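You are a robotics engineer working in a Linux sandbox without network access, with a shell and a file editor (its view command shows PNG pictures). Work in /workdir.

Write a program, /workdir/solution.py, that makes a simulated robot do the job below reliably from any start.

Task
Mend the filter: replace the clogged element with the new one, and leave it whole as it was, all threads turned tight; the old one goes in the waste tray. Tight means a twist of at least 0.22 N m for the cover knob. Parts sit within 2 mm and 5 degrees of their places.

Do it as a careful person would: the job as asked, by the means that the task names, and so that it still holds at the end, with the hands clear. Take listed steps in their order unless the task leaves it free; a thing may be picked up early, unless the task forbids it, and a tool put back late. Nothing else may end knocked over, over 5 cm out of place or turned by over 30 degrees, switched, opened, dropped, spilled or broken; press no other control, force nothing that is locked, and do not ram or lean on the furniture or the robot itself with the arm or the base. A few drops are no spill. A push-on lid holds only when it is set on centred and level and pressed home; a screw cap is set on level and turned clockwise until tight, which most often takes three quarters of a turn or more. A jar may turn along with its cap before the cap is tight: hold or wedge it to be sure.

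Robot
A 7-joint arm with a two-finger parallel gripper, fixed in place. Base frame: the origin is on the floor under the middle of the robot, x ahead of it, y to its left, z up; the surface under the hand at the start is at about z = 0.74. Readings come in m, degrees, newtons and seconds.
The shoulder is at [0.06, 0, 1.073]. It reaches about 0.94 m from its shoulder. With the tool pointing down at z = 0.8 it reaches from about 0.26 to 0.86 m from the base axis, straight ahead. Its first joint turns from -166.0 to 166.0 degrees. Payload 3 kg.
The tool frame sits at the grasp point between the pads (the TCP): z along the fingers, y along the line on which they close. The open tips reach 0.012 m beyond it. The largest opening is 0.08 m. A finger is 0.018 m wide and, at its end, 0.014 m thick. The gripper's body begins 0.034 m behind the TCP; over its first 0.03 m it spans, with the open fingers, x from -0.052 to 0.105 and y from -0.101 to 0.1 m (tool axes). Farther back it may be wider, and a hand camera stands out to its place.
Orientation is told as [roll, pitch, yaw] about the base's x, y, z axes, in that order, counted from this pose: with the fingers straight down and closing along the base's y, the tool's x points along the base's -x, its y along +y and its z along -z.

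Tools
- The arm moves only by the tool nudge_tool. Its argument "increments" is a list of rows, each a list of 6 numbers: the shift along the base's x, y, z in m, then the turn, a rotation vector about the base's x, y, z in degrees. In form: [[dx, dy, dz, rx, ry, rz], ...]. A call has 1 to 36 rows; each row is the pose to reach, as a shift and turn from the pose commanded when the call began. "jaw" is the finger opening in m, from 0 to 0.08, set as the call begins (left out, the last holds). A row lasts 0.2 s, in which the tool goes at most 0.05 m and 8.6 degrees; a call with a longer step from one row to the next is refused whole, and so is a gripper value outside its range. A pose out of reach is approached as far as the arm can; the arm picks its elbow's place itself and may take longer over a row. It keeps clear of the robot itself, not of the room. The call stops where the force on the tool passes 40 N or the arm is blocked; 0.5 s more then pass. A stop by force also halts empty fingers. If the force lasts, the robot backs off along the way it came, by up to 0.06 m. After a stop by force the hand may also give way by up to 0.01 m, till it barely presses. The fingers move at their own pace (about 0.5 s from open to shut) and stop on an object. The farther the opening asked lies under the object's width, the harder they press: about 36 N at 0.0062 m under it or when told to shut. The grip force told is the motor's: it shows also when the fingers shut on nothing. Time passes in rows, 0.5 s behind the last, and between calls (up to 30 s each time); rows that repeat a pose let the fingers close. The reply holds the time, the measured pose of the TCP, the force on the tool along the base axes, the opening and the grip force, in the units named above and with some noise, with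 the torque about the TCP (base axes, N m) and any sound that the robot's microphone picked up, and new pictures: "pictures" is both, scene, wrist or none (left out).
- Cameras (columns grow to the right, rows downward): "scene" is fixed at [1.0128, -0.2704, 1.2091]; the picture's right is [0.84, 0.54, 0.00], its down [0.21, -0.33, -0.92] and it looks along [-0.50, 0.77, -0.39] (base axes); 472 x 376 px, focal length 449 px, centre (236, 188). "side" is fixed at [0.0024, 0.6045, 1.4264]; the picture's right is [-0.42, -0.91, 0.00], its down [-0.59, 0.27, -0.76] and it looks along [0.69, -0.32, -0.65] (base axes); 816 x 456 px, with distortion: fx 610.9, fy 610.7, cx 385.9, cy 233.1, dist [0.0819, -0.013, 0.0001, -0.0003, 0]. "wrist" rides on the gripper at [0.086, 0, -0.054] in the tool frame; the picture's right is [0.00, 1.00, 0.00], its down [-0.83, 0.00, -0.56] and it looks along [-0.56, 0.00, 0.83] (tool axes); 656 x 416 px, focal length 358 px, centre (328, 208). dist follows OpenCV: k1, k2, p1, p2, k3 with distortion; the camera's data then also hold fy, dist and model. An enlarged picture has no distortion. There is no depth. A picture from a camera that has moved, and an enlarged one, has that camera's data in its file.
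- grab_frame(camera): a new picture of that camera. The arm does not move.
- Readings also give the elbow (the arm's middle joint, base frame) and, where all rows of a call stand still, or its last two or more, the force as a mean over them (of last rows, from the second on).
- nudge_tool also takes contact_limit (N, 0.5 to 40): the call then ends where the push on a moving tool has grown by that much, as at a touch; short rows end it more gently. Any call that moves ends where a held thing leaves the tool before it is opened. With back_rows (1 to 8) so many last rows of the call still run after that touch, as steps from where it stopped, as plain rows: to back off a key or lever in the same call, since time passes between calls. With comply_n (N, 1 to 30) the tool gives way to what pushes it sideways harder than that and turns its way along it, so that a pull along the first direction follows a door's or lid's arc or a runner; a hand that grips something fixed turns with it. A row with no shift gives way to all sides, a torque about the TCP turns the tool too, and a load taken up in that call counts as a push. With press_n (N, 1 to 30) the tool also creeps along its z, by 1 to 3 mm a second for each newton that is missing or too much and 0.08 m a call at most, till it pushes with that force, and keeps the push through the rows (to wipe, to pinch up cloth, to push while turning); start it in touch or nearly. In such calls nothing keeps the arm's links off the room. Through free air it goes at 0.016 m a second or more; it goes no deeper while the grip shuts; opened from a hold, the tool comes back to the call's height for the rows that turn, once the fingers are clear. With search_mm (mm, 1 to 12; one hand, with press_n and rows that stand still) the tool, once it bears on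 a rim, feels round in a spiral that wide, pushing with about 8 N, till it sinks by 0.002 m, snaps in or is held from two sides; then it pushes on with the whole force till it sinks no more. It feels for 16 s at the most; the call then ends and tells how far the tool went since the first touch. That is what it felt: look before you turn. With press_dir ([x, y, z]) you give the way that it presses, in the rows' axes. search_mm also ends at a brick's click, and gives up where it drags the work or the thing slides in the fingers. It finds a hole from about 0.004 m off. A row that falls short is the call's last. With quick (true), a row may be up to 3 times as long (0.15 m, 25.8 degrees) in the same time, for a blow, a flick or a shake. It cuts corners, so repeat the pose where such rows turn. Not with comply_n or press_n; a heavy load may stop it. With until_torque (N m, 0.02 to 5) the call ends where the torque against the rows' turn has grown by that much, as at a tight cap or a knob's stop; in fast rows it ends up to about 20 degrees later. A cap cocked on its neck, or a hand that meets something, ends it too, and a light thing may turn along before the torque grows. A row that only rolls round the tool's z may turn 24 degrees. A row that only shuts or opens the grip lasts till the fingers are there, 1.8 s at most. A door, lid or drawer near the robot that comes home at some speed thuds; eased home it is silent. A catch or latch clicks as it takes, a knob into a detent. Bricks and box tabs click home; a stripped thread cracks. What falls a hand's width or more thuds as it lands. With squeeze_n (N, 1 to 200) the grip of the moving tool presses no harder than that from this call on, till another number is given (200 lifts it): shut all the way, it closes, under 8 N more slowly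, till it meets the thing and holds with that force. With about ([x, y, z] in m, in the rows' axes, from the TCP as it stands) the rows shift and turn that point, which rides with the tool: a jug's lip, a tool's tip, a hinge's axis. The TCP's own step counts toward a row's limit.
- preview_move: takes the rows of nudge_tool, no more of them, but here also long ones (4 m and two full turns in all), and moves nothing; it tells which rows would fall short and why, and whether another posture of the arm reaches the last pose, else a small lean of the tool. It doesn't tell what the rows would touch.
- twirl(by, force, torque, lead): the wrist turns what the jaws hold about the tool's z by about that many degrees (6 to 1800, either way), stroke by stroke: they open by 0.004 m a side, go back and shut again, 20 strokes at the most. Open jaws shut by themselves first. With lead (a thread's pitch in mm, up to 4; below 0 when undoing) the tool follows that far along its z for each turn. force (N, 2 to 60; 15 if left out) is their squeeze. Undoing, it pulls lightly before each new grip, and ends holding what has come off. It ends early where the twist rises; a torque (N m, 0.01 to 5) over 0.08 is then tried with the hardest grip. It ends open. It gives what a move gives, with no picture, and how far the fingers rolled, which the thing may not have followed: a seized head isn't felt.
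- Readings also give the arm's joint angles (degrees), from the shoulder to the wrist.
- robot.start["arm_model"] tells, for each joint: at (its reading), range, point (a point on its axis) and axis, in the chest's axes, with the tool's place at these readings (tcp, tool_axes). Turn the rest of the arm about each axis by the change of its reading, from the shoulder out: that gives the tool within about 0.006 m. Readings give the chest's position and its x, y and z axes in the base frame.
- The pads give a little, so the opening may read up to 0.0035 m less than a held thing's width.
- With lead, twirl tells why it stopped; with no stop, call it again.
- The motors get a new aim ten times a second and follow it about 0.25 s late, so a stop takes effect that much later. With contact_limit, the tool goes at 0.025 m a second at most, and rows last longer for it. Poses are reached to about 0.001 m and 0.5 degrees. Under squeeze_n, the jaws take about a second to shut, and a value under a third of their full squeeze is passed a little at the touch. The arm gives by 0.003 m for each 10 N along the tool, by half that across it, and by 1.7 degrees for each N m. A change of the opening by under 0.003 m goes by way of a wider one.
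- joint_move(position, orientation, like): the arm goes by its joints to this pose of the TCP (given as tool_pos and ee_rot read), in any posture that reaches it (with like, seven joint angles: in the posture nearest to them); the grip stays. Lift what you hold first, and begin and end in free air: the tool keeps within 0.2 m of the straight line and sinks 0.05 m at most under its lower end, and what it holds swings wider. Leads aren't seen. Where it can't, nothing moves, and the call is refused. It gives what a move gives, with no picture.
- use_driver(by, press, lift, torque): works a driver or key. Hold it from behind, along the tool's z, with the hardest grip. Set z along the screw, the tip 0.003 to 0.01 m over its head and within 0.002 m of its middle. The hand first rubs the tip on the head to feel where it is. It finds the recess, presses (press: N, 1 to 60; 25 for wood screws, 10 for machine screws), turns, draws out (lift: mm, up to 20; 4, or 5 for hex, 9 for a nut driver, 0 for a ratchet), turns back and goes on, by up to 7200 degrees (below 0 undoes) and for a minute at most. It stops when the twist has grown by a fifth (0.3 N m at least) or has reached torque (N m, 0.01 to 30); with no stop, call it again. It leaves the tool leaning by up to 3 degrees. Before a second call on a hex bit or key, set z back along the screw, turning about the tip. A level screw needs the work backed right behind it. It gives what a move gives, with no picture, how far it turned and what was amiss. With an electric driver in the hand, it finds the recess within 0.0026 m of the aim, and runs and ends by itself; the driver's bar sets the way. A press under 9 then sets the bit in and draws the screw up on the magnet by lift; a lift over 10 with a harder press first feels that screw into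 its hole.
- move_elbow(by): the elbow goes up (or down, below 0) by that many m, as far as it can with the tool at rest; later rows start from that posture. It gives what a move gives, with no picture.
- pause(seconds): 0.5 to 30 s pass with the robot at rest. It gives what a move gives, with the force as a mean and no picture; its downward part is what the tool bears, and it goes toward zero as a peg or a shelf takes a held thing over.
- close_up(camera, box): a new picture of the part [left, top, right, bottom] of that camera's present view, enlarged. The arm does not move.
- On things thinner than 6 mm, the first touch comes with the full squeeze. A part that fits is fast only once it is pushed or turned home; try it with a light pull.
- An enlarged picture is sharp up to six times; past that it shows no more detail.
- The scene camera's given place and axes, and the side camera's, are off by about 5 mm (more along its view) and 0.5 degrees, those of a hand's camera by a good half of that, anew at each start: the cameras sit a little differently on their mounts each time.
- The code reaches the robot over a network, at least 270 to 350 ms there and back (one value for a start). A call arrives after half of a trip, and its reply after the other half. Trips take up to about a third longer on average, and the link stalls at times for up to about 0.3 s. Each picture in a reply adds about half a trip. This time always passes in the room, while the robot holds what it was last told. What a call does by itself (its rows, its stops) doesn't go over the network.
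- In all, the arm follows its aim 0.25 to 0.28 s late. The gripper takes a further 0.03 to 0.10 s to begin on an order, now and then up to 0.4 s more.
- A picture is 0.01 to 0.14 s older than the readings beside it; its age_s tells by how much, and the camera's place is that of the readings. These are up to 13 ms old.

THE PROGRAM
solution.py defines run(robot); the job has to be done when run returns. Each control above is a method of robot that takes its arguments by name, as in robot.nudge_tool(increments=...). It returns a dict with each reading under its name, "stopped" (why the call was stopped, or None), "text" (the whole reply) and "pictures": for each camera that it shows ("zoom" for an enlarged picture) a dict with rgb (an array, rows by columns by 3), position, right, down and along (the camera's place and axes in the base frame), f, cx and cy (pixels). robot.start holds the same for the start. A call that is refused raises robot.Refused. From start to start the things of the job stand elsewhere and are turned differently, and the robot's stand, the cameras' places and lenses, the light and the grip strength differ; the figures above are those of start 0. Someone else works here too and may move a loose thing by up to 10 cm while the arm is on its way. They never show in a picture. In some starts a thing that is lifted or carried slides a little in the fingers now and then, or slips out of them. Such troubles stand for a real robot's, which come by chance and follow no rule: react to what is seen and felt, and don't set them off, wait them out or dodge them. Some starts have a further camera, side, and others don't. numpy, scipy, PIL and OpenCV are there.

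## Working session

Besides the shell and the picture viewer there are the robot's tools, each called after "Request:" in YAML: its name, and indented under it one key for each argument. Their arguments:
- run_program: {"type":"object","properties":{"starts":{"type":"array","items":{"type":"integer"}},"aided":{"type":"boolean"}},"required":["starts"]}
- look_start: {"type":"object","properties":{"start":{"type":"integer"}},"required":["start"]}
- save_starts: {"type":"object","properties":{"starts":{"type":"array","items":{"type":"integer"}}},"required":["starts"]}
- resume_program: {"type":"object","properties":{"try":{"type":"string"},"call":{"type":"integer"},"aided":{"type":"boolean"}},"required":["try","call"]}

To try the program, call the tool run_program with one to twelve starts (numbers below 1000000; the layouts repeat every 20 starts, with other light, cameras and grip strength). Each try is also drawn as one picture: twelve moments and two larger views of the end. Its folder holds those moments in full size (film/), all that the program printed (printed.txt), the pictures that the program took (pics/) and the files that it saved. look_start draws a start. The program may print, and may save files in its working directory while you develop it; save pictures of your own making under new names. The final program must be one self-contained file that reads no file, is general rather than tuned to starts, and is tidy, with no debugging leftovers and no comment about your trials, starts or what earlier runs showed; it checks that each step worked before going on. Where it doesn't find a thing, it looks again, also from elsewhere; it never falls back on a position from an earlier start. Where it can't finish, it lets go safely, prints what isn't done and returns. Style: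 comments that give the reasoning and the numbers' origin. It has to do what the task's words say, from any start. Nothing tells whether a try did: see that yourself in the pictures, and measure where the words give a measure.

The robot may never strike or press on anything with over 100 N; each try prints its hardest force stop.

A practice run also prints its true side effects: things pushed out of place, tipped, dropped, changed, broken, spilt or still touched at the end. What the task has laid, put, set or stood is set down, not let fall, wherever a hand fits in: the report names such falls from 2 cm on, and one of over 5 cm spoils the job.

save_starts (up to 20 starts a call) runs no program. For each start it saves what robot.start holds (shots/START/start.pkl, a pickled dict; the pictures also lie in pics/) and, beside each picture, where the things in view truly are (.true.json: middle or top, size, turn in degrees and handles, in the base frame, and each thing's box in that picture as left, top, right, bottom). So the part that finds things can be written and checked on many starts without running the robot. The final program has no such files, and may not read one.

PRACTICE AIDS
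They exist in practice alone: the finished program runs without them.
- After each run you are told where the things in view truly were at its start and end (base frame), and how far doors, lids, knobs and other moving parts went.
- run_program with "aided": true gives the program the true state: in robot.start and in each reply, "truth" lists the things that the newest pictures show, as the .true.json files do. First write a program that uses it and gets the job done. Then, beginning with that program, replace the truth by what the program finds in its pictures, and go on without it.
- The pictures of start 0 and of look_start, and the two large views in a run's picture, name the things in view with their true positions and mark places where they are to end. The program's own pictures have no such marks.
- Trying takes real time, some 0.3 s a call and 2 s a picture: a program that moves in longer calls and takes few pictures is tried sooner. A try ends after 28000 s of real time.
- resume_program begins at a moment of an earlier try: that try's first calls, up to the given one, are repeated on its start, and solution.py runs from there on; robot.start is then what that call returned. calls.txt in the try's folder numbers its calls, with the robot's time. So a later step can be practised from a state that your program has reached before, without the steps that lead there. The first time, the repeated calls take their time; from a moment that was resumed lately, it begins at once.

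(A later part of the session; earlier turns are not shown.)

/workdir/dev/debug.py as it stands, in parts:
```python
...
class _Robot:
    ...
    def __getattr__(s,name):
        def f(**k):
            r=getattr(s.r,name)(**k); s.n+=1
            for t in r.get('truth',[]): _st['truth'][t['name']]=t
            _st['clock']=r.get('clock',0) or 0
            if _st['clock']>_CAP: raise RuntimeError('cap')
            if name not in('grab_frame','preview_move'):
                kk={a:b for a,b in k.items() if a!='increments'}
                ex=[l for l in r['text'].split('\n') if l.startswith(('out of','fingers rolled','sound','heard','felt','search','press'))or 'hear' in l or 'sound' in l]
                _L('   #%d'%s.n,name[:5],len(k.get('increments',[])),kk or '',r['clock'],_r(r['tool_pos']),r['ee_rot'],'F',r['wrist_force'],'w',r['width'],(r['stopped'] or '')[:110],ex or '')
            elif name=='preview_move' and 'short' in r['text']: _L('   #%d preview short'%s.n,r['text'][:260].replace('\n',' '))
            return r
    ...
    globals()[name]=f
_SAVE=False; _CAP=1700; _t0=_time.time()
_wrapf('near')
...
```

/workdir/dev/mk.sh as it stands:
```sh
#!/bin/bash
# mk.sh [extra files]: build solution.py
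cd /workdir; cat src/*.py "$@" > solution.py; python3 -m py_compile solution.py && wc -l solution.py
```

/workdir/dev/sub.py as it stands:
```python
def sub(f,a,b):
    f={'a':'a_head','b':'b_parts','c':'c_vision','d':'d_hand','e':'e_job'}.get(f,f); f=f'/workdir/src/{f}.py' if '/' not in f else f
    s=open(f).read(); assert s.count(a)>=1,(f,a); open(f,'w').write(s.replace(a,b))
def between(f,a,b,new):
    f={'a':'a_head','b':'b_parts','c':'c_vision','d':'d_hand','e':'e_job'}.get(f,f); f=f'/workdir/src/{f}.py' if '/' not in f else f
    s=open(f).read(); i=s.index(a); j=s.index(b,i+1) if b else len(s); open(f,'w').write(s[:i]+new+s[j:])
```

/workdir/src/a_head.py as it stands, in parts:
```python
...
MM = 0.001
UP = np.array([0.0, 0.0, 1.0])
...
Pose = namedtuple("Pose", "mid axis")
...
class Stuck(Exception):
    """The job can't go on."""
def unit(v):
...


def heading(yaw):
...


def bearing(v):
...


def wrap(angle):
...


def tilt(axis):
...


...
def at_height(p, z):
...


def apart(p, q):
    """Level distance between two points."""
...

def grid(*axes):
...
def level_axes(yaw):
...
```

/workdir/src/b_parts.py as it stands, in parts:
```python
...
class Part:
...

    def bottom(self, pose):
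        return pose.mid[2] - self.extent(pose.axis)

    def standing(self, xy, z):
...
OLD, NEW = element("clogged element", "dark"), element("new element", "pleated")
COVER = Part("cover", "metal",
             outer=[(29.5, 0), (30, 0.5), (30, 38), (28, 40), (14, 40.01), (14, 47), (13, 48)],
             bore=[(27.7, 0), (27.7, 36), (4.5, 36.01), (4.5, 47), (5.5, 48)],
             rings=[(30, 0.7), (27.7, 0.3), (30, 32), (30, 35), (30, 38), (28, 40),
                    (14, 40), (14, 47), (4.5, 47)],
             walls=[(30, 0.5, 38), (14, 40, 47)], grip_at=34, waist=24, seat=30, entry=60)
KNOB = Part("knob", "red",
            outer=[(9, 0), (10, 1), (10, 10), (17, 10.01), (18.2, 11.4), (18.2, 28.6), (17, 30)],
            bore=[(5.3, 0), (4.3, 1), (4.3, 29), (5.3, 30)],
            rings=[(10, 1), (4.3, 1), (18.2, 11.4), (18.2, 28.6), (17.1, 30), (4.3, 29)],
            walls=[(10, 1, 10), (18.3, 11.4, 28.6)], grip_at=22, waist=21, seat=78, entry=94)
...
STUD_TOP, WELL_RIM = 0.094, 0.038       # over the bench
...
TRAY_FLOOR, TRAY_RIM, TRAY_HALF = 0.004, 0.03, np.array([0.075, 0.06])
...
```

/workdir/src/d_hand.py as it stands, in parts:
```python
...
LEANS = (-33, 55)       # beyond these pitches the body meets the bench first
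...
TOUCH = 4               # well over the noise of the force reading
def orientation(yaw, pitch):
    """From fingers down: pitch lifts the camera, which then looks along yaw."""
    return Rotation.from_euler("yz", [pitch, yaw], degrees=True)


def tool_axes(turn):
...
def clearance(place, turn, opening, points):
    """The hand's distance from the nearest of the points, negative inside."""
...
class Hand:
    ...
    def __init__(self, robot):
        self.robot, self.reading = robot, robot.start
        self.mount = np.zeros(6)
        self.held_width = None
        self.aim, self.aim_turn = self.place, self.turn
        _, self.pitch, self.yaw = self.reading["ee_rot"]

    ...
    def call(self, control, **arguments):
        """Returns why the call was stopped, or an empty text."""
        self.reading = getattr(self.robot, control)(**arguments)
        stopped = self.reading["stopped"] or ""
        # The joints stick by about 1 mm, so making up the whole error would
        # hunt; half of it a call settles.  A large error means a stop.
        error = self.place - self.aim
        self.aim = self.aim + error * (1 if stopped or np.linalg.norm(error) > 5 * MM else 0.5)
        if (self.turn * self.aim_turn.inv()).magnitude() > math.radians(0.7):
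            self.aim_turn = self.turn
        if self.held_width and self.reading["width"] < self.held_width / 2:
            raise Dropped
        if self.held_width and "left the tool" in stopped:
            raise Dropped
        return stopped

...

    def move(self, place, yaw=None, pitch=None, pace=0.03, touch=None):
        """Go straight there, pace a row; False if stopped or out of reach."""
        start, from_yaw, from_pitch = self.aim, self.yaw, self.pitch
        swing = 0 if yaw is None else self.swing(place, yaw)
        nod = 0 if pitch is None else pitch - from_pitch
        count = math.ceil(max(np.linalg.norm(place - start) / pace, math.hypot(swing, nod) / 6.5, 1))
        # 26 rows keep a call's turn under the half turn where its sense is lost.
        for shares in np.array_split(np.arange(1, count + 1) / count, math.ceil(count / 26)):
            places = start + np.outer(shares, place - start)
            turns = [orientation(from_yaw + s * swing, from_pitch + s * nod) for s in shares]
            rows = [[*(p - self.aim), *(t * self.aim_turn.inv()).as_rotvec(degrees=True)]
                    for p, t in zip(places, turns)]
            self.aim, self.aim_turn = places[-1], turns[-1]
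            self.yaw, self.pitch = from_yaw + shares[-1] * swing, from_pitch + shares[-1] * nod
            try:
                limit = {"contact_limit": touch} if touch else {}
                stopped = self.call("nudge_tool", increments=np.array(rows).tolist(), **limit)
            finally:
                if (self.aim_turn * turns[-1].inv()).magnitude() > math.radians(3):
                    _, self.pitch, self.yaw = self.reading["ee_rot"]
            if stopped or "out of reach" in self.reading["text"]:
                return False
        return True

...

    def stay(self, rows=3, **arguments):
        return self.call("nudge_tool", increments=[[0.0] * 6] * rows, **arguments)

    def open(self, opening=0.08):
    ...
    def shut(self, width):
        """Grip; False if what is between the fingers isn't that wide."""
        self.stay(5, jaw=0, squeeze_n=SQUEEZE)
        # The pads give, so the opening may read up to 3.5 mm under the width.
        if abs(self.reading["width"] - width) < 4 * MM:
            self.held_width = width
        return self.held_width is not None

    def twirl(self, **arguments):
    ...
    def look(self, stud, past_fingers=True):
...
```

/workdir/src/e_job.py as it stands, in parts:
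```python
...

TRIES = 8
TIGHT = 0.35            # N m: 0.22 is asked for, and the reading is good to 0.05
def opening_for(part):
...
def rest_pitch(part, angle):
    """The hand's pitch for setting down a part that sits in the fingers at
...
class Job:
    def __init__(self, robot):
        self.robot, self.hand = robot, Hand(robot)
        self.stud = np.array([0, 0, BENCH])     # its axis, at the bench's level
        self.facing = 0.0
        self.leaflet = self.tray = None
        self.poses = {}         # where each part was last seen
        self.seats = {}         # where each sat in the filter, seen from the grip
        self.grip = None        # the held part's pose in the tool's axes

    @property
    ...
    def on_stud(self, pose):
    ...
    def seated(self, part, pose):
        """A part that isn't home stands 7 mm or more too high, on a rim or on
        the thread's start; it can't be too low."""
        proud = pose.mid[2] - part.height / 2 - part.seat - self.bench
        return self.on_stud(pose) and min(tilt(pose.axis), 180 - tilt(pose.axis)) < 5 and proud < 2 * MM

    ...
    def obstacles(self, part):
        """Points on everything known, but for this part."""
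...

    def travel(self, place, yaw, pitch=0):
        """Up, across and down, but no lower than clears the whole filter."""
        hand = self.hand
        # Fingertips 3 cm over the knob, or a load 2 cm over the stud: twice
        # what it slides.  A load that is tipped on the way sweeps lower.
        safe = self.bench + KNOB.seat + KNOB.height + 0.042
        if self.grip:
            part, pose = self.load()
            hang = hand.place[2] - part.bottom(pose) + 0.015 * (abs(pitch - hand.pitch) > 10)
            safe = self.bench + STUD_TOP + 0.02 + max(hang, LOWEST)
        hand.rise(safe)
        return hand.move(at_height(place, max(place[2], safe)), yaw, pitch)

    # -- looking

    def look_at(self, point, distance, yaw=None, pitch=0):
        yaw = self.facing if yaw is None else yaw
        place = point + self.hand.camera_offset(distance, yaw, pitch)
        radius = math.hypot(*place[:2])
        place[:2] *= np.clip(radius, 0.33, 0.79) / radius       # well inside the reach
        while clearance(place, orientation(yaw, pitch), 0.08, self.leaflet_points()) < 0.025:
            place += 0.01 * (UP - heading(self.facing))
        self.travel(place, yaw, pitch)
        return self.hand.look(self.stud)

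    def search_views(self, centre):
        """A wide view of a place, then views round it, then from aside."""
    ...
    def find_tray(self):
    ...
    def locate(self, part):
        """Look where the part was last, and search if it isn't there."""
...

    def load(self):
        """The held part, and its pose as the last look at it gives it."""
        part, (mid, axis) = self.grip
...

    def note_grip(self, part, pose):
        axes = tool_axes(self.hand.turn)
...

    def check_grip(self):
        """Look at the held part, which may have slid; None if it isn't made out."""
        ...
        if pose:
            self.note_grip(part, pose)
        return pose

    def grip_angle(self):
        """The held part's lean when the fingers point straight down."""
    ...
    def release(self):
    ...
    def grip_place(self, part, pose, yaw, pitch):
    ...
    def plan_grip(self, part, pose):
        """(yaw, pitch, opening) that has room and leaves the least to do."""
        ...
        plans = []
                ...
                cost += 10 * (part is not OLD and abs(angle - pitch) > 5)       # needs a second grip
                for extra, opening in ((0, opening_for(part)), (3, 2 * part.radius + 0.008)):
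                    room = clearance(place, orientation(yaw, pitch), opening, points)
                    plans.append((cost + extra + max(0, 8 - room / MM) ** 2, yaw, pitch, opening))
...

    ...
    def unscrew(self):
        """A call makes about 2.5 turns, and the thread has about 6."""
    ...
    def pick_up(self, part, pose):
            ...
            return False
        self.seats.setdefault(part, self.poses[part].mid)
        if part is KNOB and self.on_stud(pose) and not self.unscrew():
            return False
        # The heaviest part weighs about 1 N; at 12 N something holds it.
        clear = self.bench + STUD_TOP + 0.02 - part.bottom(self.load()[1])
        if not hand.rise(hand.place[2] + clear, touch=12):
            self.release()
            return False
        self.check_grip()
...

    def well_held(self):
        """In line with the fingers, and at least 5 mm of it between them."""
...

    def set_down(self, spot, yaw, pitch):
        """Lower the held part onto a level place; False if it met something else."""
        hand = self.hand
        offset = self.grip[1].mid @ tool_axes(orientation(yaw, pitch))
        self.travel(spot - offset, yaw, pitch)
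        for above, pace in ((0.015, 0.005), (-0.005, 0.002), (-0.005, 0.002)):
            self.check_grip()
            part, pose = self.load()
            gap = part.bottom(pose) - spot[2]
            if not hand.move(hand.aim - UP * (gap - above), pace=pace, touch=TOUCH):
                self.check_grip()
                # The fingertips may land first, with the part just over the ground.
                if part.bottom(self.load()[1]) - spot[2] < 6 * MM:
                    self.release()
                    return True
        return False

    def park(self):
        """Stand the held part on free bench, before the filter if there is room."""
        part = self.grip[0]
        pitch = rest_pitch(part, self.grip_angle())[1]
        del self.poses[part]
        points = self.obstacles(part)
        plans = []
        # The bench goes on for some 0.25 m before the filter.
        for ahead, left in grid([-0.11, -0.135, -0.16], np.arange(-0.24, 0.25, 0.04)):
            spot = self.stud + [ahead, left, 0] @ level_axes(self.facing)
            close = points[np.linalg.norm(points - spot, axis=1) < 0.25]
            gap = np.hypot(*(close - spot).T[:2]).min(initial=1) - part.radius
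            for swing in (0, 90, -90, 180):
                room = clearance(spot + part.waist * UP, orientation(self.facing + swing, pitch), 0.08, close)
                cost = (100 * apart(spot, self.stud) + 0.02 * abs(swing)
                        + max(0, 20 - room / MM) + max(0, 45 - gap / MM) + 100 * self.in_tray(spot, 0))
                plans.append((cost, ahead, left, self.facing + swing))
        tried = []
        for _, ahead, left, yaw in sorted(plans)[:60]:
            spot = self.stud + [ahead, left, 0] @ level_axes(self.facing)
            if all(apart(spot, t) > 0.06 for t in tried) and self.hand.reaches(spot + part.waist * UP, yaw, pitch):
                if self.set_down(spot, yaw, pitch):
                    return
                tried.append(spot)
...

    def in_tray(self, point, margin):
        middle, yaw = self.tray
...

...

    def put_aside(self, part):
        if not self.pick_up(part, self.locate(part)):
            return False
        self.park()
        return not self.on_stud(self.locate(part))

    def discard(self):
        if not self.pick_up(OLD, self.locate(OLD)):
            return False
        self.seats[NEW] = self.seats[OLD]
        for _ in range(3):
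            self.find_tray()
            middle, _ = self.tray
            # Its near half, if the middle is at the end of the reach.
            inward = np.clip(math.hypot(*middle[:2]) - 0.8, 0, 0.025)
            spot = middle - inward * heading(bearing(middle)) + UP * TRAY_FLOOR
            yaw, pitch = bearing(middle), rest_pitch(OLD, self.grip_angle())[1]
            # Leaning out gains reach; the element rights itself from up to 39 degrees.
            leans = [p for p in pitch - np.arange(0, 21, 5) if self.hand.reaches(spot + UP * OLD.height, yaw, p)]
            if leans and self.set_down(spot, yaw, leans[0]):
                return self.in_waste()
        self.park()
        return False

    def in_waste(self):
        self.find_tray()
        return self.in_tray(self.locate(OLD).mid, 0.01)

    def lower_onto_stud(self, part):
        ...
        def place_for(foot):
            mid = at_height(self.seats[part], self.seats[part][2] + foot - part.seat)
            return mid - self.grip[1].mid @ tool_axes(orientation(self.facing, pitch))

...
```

View /tmp/a.png

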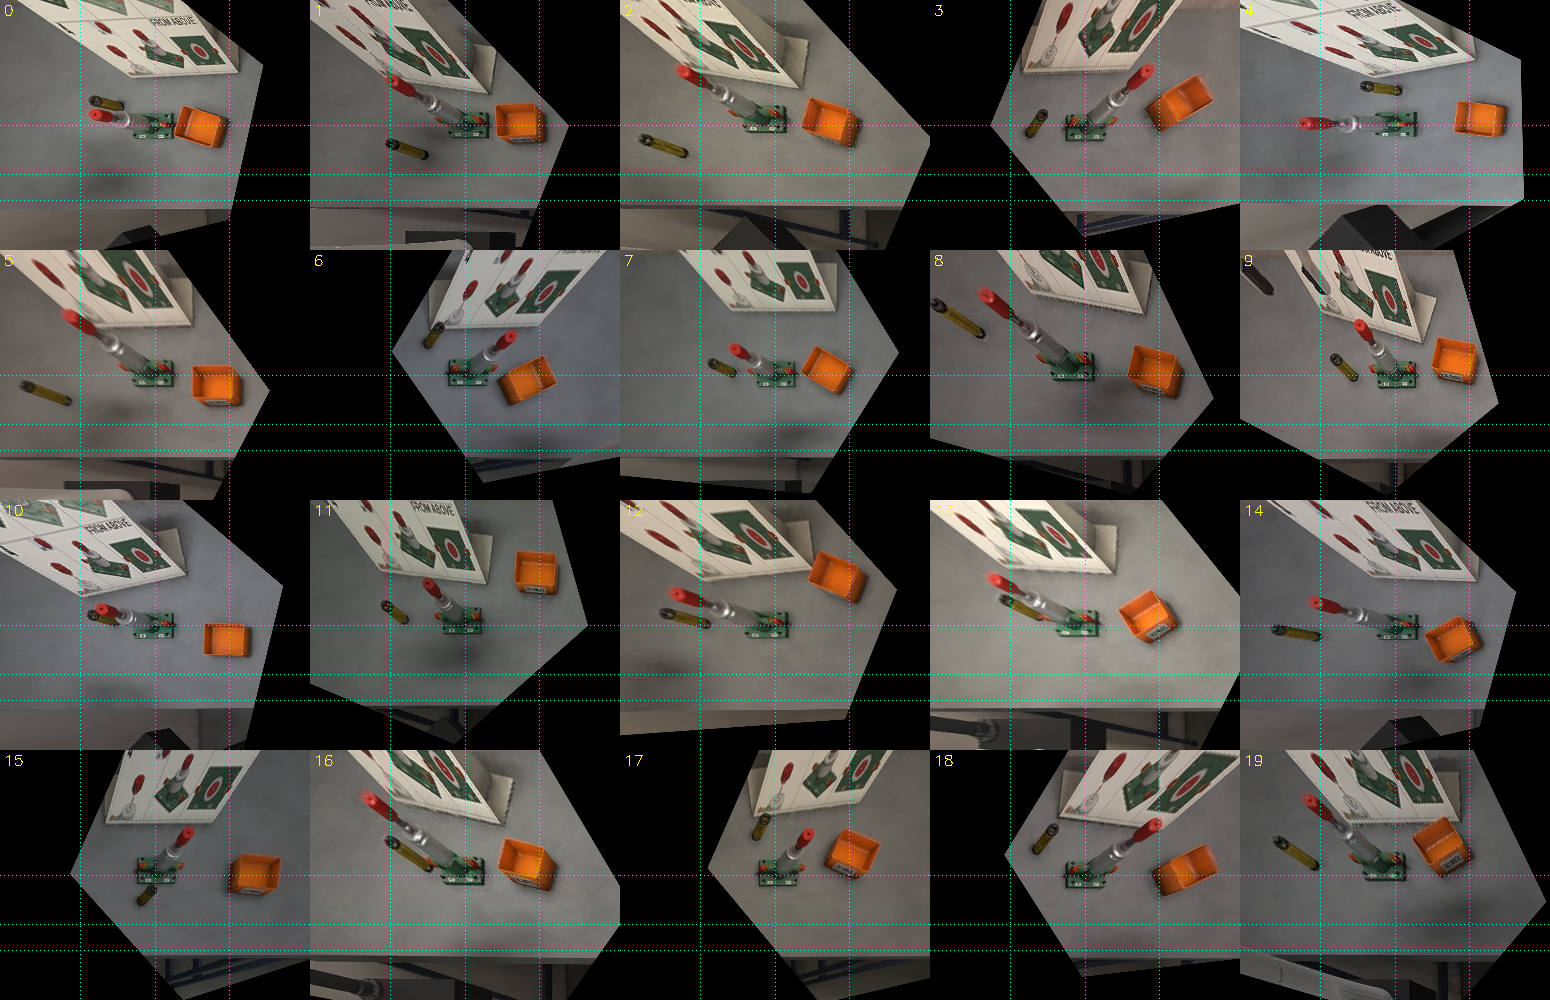

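```bash
cd /workdir && cat > /tmp/p.py <<'EOF'
import sys; sys.path.insert(0,'dev')
from sub import *
sub('d','''return Rotation.from_euler("yz", [pitch, yaw], degrees=True)''','''return Rotation.from_euler("yz", np.stack([pitch, yaw], -1), degrees=True)''')
sub('d','''        if self.held_width and self.reading["width"] < self.held_width / 2:
            raise Dropped
        if self.held_width and "left the tool" in stopped:
            raise Dropped
''','''        # Shut to under 12 mm, the fingers hold nothing, or only the stud.
        if self.holding and (self.reading["width"] < 0.012 or "left the tool" in stopped):
            raise Dropped
''')
sub('d','self.held_width = None','self.holding = False')
sub('d','''        if abs(self.reading["width"] - width) < 4 * MM:
            self.held_width = width
        return self.held_width is not None
''','''        self.holding = abs(self.reading["width"] - width) < 4 * MM
        return self.holding
''')
between('d','    def move(self','    def stay(','''    def route(self, place, yaw, pitch, level):
        """Legs (x, y, z, yaw, pitch) up to a level and along it to over a place.
        A leaning hand that swings round winds the wrist up, so it swings upright."""
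        swing = self.swing(place, yaw)
        start, end = at_height(self.aim, max(level, self.aim[2])), at_height(place, max(level, place[2]))
        upright = [[*start, self.yaw, 0], [*end, self.yaw + swing, 0]] if abs(swing) > 30 else []
        return [[*start, self.yaw, self.pitch], *upright, [*end, self.yaw + swing, pitch]]

    def steps(self, legs, pace, twist):
        """Poses along the legs, no more than pace and twist apart."""
        corners = np.array([[*self.aim, self.yaw, self.pitch], *legs])
        lengths = [max(np.linalg.norm(leg[:3]) / pace, np.linalg.norm(leg[3:]) / twist, 1)
                   for leg in np.diff(corners, axis=0)]
        return np.vstack([np.linspace(a, b, math.ceil(n) + 1)[1:] for a, b, n in zip(corners, corners[1:], lengths)])

    def increments(self, steps):
        turns = (orientation(*steps.T[3:]) * self.aim_turn.inv()).as_rotvec(degrees=True)
        for before, turn in zip(turns, turns[1:]):      # past a half turn, keep the sense
            turn[:] = min(turn, turn - 360 * unit(turn), key=lambda t: np.linalg.norm(t - before))
        return np.c_[steps[:, :3] - self.aim, turns].tolist()

    def follow(self, legs, pace=0.03, touch=None):
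        """Go along the legs, pace a row; False if stopped or out of reach."""
        steps = self.steps(legs, pace, 6.5)
        # 26 rows keep a call's turn under a half turn.
        for some in np.array_split(steps, math.ceil(len(steps) / 26)):
            rows, (*place, self.yaw, self.pitch) = self.increments(some), some[-1]
            self.aim, self.aim_turn = np.array(place), orientation(self.yaw, self.pitch)
            stopped = self.call("nudge_tool", increments=rows, **({"contact_limit": touch} if touch else {}))
            if stopped or "out of reach" in self.reading["text"]:
                return False
        return True

    def move(self, place, pace, touch=None):
        return self.follow([[*place, self.yaw, self.pitch]], pace, touch)

    def rise(self, z, touch=None):
        return self.aim[2] > z - 2 * MM or self.move(at_height(self.aim, z), 0.015, touch)

    def reaches(self, place, yaw, pitch):
        """Whether the arm gets there from above, with a tenth more lean to spare."""
        legs = self.route(place, yaw, pitch, place[2] + 0.06)
        legs += [[*place, legs[-1][3], lean] for lean in (pitch, 1.1 * pitch)]
        text = self.robot.preview_move(increments=self.increments(self.steps(legs, 0.2, 30)))["text"]
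        return "fall short" not in text

    def straighten(self):
        """Long rolls swing the elbow out, which costs the wrist range."""
        if abs(self.reading["joint angles"][2]) > 15:
            self.call("move_elbow", by=0.3)

''')
sub('d','''            self.aim_turn = self.turn
''','''            self.aim_turn = self.turn
        if (self.turn * orientation(self.yaw, self.pitch).inv()).magnitude() > math.radians(3):
            _, self.pitch, self.yaw = self.reading["ee_rot"]
''')
sub('b','''    def bottom(self, pose):''','''    def distance(self, pose, points):
        """From the cylinder round the part to the nearest of the points."""
        along = (points - pose.mid) @ pose.axis
        across = np.linalg.norm(np.cross(points - pose.mid, pose.axis), axis=1)
        return np.maximum(across - self.radius, abs(along) - self.height / 2).min(initial=1)

    def bottom(self, pose):''')
sub('e','proud < 2 * MM','proud < 3 * MM')
between('e','    def travel(self','    # -- looking','''    def travel(self, place, yaw, pitch=0):
        """Up, across and over a place.  A load goes no higher than clears
        everything by 2 cm, twice what it slides.  The empty hand, which may be
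        after a lost part, keeps its tips 3 cm over the whole filter."""
        hand = self.hand
        part = self.grip and self.grip[0]
        points = self.obstacles(part)

        def has_room(step):
            at, turn = step[:3], orientation(*step[3:])
            room = [clearance(at, turn, hand.reading["width"], points)]
            if part:
                pose = self.carried(at, turn)
                room += [part.distance(pose, points), part.bottom(pose) - self.bench]
            return min(room) > 0.02

        for level in self.bench + np.arange(0.04 if part else KNOB.seat + KNOB.height + 0.042, 0.26, 0.005):
            legs = hand.route(place, yaw, pitch, level)
            rise = len(hand.steps(legs[:1], 0.015, 10))
            if all(map(has_room, hand.steps(legs, 0.015, 10)[rise - 1:])):
                break
        hand.rise(level)
        return hand.follow(legs[1:])

''')
sub('e','''        self.travel(place, yaw, pitch)
        return self.hand.look(self.stud)
''','''        self.travel(place, yaw, pitch)
        self.hand.straighten()
        return self.hand.look(self.stud)
''')
between('e','    def load(self','    def note_grip','''    def carried(self, place, turn):
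        """The held part's pose with the hand there, by the last look at it."""
        mid, axis = self.grip[1]
        return Pose(place + mid @ tool_axes(turn), axis @ tool_axes(turn))

    def load(self):
        return self.grip[0], self.carried(self.hand.place, self.hand.turn)

''')
sub('e','''        self.grip = None        # the held part's pose in the tool's axes
''','''        self.grip = None        # the held part, and its pose in the tool's axes
        self.missed = []        # place, yaw and pitch of grips that failed
''')
sub('e','''                for extra, opening in ((0, opening_for(part)), (3, 2 * part.radius + 0.008)):
''','''                cost += 20 * sum(apart(place, p) < 0.02 and abs(wrap(yaw - y)) < 20 and abs(pitch - n) < 10
                                 for p, y, n in self.missed)
                for extra, opening in ((0, opening_for(part)), (3, 2 * part.radius + 0.008)):
''')
sub('e','''        self.travel(place, yaw, pitch)
        if not all(hand.move(place + above * UP, pace=0.005''','''        self.missed.append((place, yaw, pitch))     # till it has worked
        self.travel(place, yaw, pitch)
        if not all(hand.move(place + above * UP, pace=0.005''')
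sub('e','''        self.note_grip(part, pose)
        self.poses[part] = self.check_grip() or pose
''','''        self.missed.pop()
        self.note_grip(part, pose)
        self.poses[part] = self.check_grip() or pose
''')
sub('e','''        self.seats.setdefault(part, self.poses[part].mid)
        if part is KNOB and self.on_stud(pose) and not self.unscrew():
            return False
        # The heaviest part weighs about 1 N; at 12 N something holds it.
        clear = self.bench + STUD_TOP + 0.02 - part.bottom(self.load()[1])
        if not hand.rise(hand.place[2] + clear, touch=12):
''','''        self.seats.setdefault(part, self.poses[part].mid)
        if part is KNOB and self.on_stud(pose) and not self.unscrew():
            return False
        del self.poses[part]
        lift = self.bench + STUD_TOP - part.bottom(self.load()[1]) if self.on_stud(pose) else 0
        # The heaviest part weighs about 1 N; at 12 N something holds it.
        if not hand.rise(hand.place[2] + lift + 0.015, touch=12):
''')
between('e','    def set_down(self','    def in_tray','''    def set_down(self, spot, yaw, pitch):
        """Lower the held part onto a level place; False if it met something else."""
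        hand = self.hand
        self.travel(spot - self.carried(0, orientation(yaw, pitch)).mid, yaw, pitch)
        for above, pace in ((0.015, 0.005), (-0.005, 0.002), (-0.005, 0.002)):
            self.check_grip()
            part, pose = self.load()
            gap = part.bottom(pose) - spot[2]
            if not hand.move(hand.aim - UP * (gap - above), pace=pace, touch=TOUCH):
                # The fingertips may land first, with the part just over the
                # ground; if it isn't between them any more, it has slid down.
                pose = self.check_grip()
                if not pose or part.bottom(pose) - spot[2] < 6 * MM:
                    self.release()
                    return True
                return False
        return False

    def park(self):
        """Put the held part on free bench near the filter.  If it can't be
        stood upright yet, leave room for the leaning grip that comes next."""
        part = self.grip[0]
        pitch = rest_pitch(part, self.grip_angle())[1]
        angle = wrap(self.grip_angle() + pitch)
        upright = abs(angle) < 45 or part is OLD or part.reversible and abs(angle) > 135
        points = self.obstacles(part)

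        def grips(spot, yaw):
            """The hand's poses at that spot; the next grip leans to the part's top."""
            place = spot + part.waist * UP
            return [(place, yaw, pitch)] + ([] if upright else [(place, yaw + 180 * (angle < 0), LEANS[1])])

        plans = []
        # The bench goes on for some 0.3 m before the filter.
        for ahead, left in grid(np.arange(-0.2, 0, 0.03), np.arange(-0.32, 0.33, 0.04)):
            spot = self.stud + [ahead, left, 0] @ level_axes(self.facing)
            close = points[np.linalg.norm(points - spot, axis=1) < 0.25]
            gap = np.hypot(*(close - spot).T[:2]).min(initial=1) - part.radius
            if gap < 0.02 or self.in_tray(spot, 0):
                continue
            for yaw in self.facing + np.arange(-135, 181, 45):
                room = min(clearance(p, orientation(y, n), 0.08, close) for p, y, n in grips(spot, yaw))
                cost = (100 * apart(spot, self.stud) + 0.02 * abs(yaw - self.facing)
                        + max(0, 25 - room / MM) + max(0, 50 - gap / MM))
                plans.append((cost, spot, yaw))
        tried = []
        for _, spot, yaw in sorted(plans, key=lambda plan: plan[0])[:100]:
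            if all(apart(spot, t) > 0.06 for t in tried) and all(self.hand.reaches(*g) for g in grips(spot, yaw)):
                if self.set_down(spot, yaw, pitch):
                    return
                tried.append(spot)
        raise Stuck(f"there is no room to put the {part.name} down")

''')
between('e','    def put_aside(self','    def in_waste','''    def put_aside(self, part):
        if not self.pick_up(part, self.locate(part)):
            return False
        self.park()
        pose = self.locate(part)
        return not self.on_stud(pose) and tilt(pose.axis) < 10

    def discard(self):
        self.find_tray()
        if not self.pick_up(OLD, self.locate(OLD)):
            return False
        self.seats[NEW] = self.seats[OLD]
        for _ in range(3):
            middle, _ = self.tray
            # Its near half, if the middle is at the end of the reach.
            inward = np.clip(math.hypot(*middle[:2]) - 0.8, 0, 0.025)
            spot = middle - inward * heading(bearing(middle)) + UP * TRAY_FLOOR
            yaw, pitch = bearing(middle), rest_pitch(OLD, self.grip_angle())[1]
            # Leaning out gains reach; the element rights itself from up to 39 degrees.
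            leans = (p for p in pitch - np.arange(0, 21, 5) if self.hand.reaches(spot + UP * OLD.height, yaw, p))
            pitch = next(leans, None)
            if pitch is not None and self.set_down(spot, yaw, pitch):
                return self.in_waste()
            self.find_tray()
        self.park()
        return False

''')
sub('e','''            return mid - self.grip[1].mid @ tool_axes(orientation(self.facing, pitch))''','''            return mid - self.carried(0, orientation(self.facing, pitch)).mid''')
sub('e','TRIES = 8','TRIES = 16             # righting a dropped part takes up to three of them')
sub('/workdir/dev/debug.py',"(r['stopped'] or '')[:110],ex or '')","(r['stopped'] or '')[:60],ex or '',[round(a) for a in r['joint angles']] if abs(r['ee_rot'][1])>5 or name!='nudge_tool' else '')")
sub('/workdir/dev/debug.py',"_CAP=1700","_CAP=1500")
EOF
python3 /tmp/p.py && sed -n 36,75p src/d_hand.py && grep -n "held_width\|hand.move(" src/*.py
```

```text
class Hand:
    """Moves to absolute poses.  The robot takes steps from the pose that it
    was last told, which it doesn't report, so that aim is tracked here."""

    def __init__(self, robot):
        self.robot, self.reading = robot, robot.start
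        self.mount = np.zeros(6)
        self.holding = False
        self.aim, self.aim_turn = self.place, self.turn
        _, self.pitch, self.yaw = self.reading["ee_rot"]

    @property
    def place(self):
        return np.array(self.reading["tool_pos"])

    @property
    def turn(self):
        return Rotation.from_euler("xyz", self.reading["ee_rot"], degrees=True)

    def call(self, control, **arguments):
        """Returns why the call was stopped, or an empty text."""
        self.reading = getattr(self.robot, control)(**arguments)
        stopped = self.reading["stopped"] or ""
        # The joints stick by about 1 mm, so making up the whole error would
        # hunt; half of it a call settles.  A large error means a stop.
        error = self.place - self.aim
        self.aim = self.aim + error * (1 if stopped or np.linalg.norm(error) > 5 * MM else 0.5)
        if (self.turn * self.aim_turn.inv()).magnitude() > math.radians(0.7):
            self.aim_turn = self.turn
        if (self.turn * orientation(self.yaw, self.pitch).inv()).magnitude() > math.radians(3):
            _, self.pitch, self.yaw = self.reading["ee_rot"]
        # Shut to under 12 mm, the fingers hold nothing, or only the stud.
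        if self.holding and (self.reading["width"] < 0.012 or "left the tool" in stopped):
            raise Dropped
        return stopped

    def swing(self, place, yaw):
        """The shortest turn to yaw that keeps the last joint off its stops."""
        low, high = self.robot.start["arm_model"]["range"][6]
src/e_job.py:309:        if not all(hand.move(place + above * UP, pace=0.005, touch=TOUCH) for above in (0.03, 0.012, 0)):
src/e_job.py:317:            hand.move(place, pace=0.002, touch=TOUCH)
src/e_job.py:377:            if not hand.move(hand.aim - UP * (gap - above), pace=pace, touch=TOUCH):
src/e_job.py:485:            if not hand.move(place_for(part.entry + above), pace=0.004, touch=TOUCH):
src/e_job.py:493:                hand.move(at_height(hand.aim, max(place_for(rest - 3 * MM)[2], lowest)), pace=0.002, touch=TOUCH)
src/e_job.py:552:            self.hand.move(at_height(self.hand.aim, self.bench + LOWEST), pace=0.003, touch=TOUCH)
```

```bash
cd /workdir && cat > dev/fake.py <<'EOF'
# smoke test of the planning code with a kinematic fake robot
import sys,pickle,glob,time; sys.path.insert(0,'dev')
exec(''.join(open(f).read() for f in sorted(glob.glob('/workdir/src/*.py'))))
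class R:
    Refused=RuntimeError
    def __init__(s):
        s.start=pickle.load(open('shots/17/start.pkl','rb')); s.p=np.array(s.start['tool_pos']); s.t=Rotation.from_euler('xyz',s.start['ee_rot'],degrees=True); s.w=0.08; s.j=52
    def r(s): return dict(stopped=None,text='',tool_pos=s.p.tolist(),ee_rot=s.t.as_euler('xyz',degrees=True).tolist(),width=s.w,**{'joint angles':[0]*6+[s.j]})
    def nudge_tool(s,increments,jaw=None,**k):
        a=np.array(increments); assert len(a)<=36
        ts=Rotation.from_rotvec(np.vstack([[0,0,0],a[:,3:]]),degrees=True)
        assert np.degrees((ts[1:]*ts[:-1].inv()).magnitude()).max()<8.6
        s.p=s.p+a[-1,:3]; s.t=ts[-1]*s.t; s.j-=a[-1,5]; print('  nudge',len(a),np.round(s.p,3),np.round(s.t.as_euler('xyz',degrees=True)),k); return s.r()
    def preview_move(s,increments): assert len(increments)<=36; print('  preview',len(increments),np.round(increments[-1][3:])); return dict(text='ok')
j=Job(R()); j.stud=np.array([.488,.488,.74]); j.facing=45; j.tray=(np.array([.715,.337,.74]),-69); j.leaflet=[np.array([.832,.519,.74]),np.array([.581,.713,.74])]
j.poses={KNOB:KNOB.standing([.447,.338],.74),NEW:NEW.standing([.488,.488],.754)}
j.check_grip=lambda: j.load()[1]
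pose=Pose(np.array([.384,.373,.77]),heading(47))
for pose in (pose,Pose(np.array([.38,.40,.764]),-UP)):
  for k in range(4):
    t=time.time(); yaw,pitch,o=j.plan_grip(COVER,pose); print('plan',yaw,pitch,o,'%.1fs'%(time.time()-t))
    pl=j.grip_place(COVER,pose,yaw,pitch); j.travel(pl,yaw,pitch); j.hand.move(pl,0.01); j.note_grip(COVER,pose)
    if j.well_held(): print('WELL'); j.grip=None; break
    j.hand.rise(pl[2]+0.015)
    def sd(spot,yaw,pitch):
        j.travel(spot-j.carried(0,orientation(yaw,pitch)).mid,yaw,pitch); j.hand.move(j.hand.aim-UP*(COVER.bottom(j.load()[1])-.74),0.01); j.release(); return True
    j.set_down=sd; t=time.time(); j.park(); pose=j.poses.pop(COVER); print('parked',np.round(pose.mid,3),np.round(pose.axis,2),'%.1fs'%(time.time()-t))
    if tilt(pose.axis)<10: pose=Pose(pose.mid,UP)
EOF
python3 dev/fake.py
```

```text
  preview 9 [ 15. -34.  45.]
plan 47.0 -33 0.068 0.0s
  nudge 20 [0.381 0.369 0.89 ] [  0. -33.  47.] {}
  nudge 12 [0.381 0.369 0.778] [  0. -33.  47.] {}
  nudge 2 [0.381 0.369 0.793] [  0. -33.  47.] {}
  preview 10 [ 4.  0. 88.]
  preview 10 [-101.   -2.   66.]
  nudge 1 [0.381 0.369 0.805] [  0. -33.  47.] {}
  nudge 26 [0.308 0.47  0.805] [  0. -33. 135.] {}
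  nudge 3 [0.308 0.47  0.778] [  0. -33. 135.] {}
parked [0.304 0.474 0.77 ] [-0.71  0.71 -0.  ] 0.4s
  preview 13 [   4.   -4. -180.]
plan 315.0 -33 0.08 0.0s
  nudge 8 [0.308 0.47  0.89 ] [  0. -33. 135.] {}
  nudge 20 [0.305 0.473 0.89 ] [ 0.  0. 45.] {}
  nudge 20 [0.303 0.475 0.89 ] [  0. -33. -45.] {}
  nudge 12 [0.303 0.475 0.773] [  0. -33. -45.] {}
  nudge 2 [0.303 0.475 0.788] [  0. -33. -45.] {}
  preview 15 [-147.   61.  138.]
  nudge 2 [0.303 0.475 0.805] [  0. -33. -45.] {}
  nudge 25 [0.333 0.444 0.805] [ 0.  0. 77.] {}
  nudge 25 [0.358 0.417 0.805] [ -0.  55. 180.] {}
  nudge 4 [0.358 0.417 0.767] [ -0.  55. 180.] {}
parked [0.361 0.417 0.765] [ 0.03 -0.    1.  ] 0.3s
  preview 11 [  64.   26. -122.]
plan 45 0 0.08 0.2s
  nudge 9 [0.358 0.417 0.89 ] [ -0.  55. 180.] {}
  nudge 16 [0.359 0.417 0.89 ] [  0.   0. 135.] {}
  nudge 15 [0.361 0.417 0.89 ] [ 0.  0. 45.] {}
  nudge 12 [0.361 0.417 0.775] [ 0.  0. 45.] {}
WELL
  preview 5 [ 26. -26.   0.]
plan 45 -33 0.08 0.2s
  nudge 8 [0.361 0.417 0.89 ] [ 0.  0. 45.] {}
  nudge 6 [0.377 0.397 0.89 ] [  0. -33.  45.] {}
  nudge 12 [0.377 0.397 0.77 ] [  0. -33.  45.] {}
  nudge 2 [0.377 0.397 0.785] [  0. -33.  45.] {}
  preview 9 [-88.  37.  34.]
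  preview 15 [ -61. -147.  138.]
  nudge 1 [0.377 0.397 0.8  ] [  0. -33.  45.] {}
  nudge 22 [0.276 0.508 0.8  ] [-0. 55. 90.] {}
  nudge 3 [0.276 0.508 0.775] [-0. 55. 90.] {}
parked [0.276 0.502 0.77 ] [ 0.   -1.   -0.03] 0.5s
  preview 6 [91. -0. -0.]
plan 90.0 -33 0.08 0.0s
  nudge 8 [0.276 0.508 0.89 ] [-0. 55. 90.] {}
  nudge 14 [0.276 0.5   0.89 ] [  0. -33.  90.] {}
  nudge 12 [0.276 0.5   0.774] [  0. -33.  90.] {}
  nudge 2 [0.276 0.5   0.789] [  0. -33.  90.] {}
  preview 10 [-72. -72.  68.]
  nudge 2 [0.276 0.5   0.805] [  0. -33.  90.] {}
  nudge 15 [0.328 0.447 0.805] [  0.   0. 148.] {}
  nudge 14 [0.358 0.417 0.805] [ -0.  55. 180.] {}
  nudge 4 [0.358 0.417 0.768] [ -0.  55. 180.] {}
parked [0.361 0.417 0.766] [0.07 0.   1.  ] 0.3s
  preview 11 [  64.   26. -122.]
plan 45 0 0.08 0.2s
  nudge 9 [0.358 0.417 0.89 ] [ -0.  55. 180.] {}
  nudge 16 [0.359 0.417 0.89 ] [  0.   0. 135.] {}
  nudge 15 [0.361 0.417 0.89 ] [ 0.  0. 45.] {}
  nudge 12 [0.361 0.417 0.776] [ 0.  0. 45.] {}
WELL
```

```bash
cd /workdir && dev/mk.sh dev/debug.py
```

```text
1315 solution.py
```

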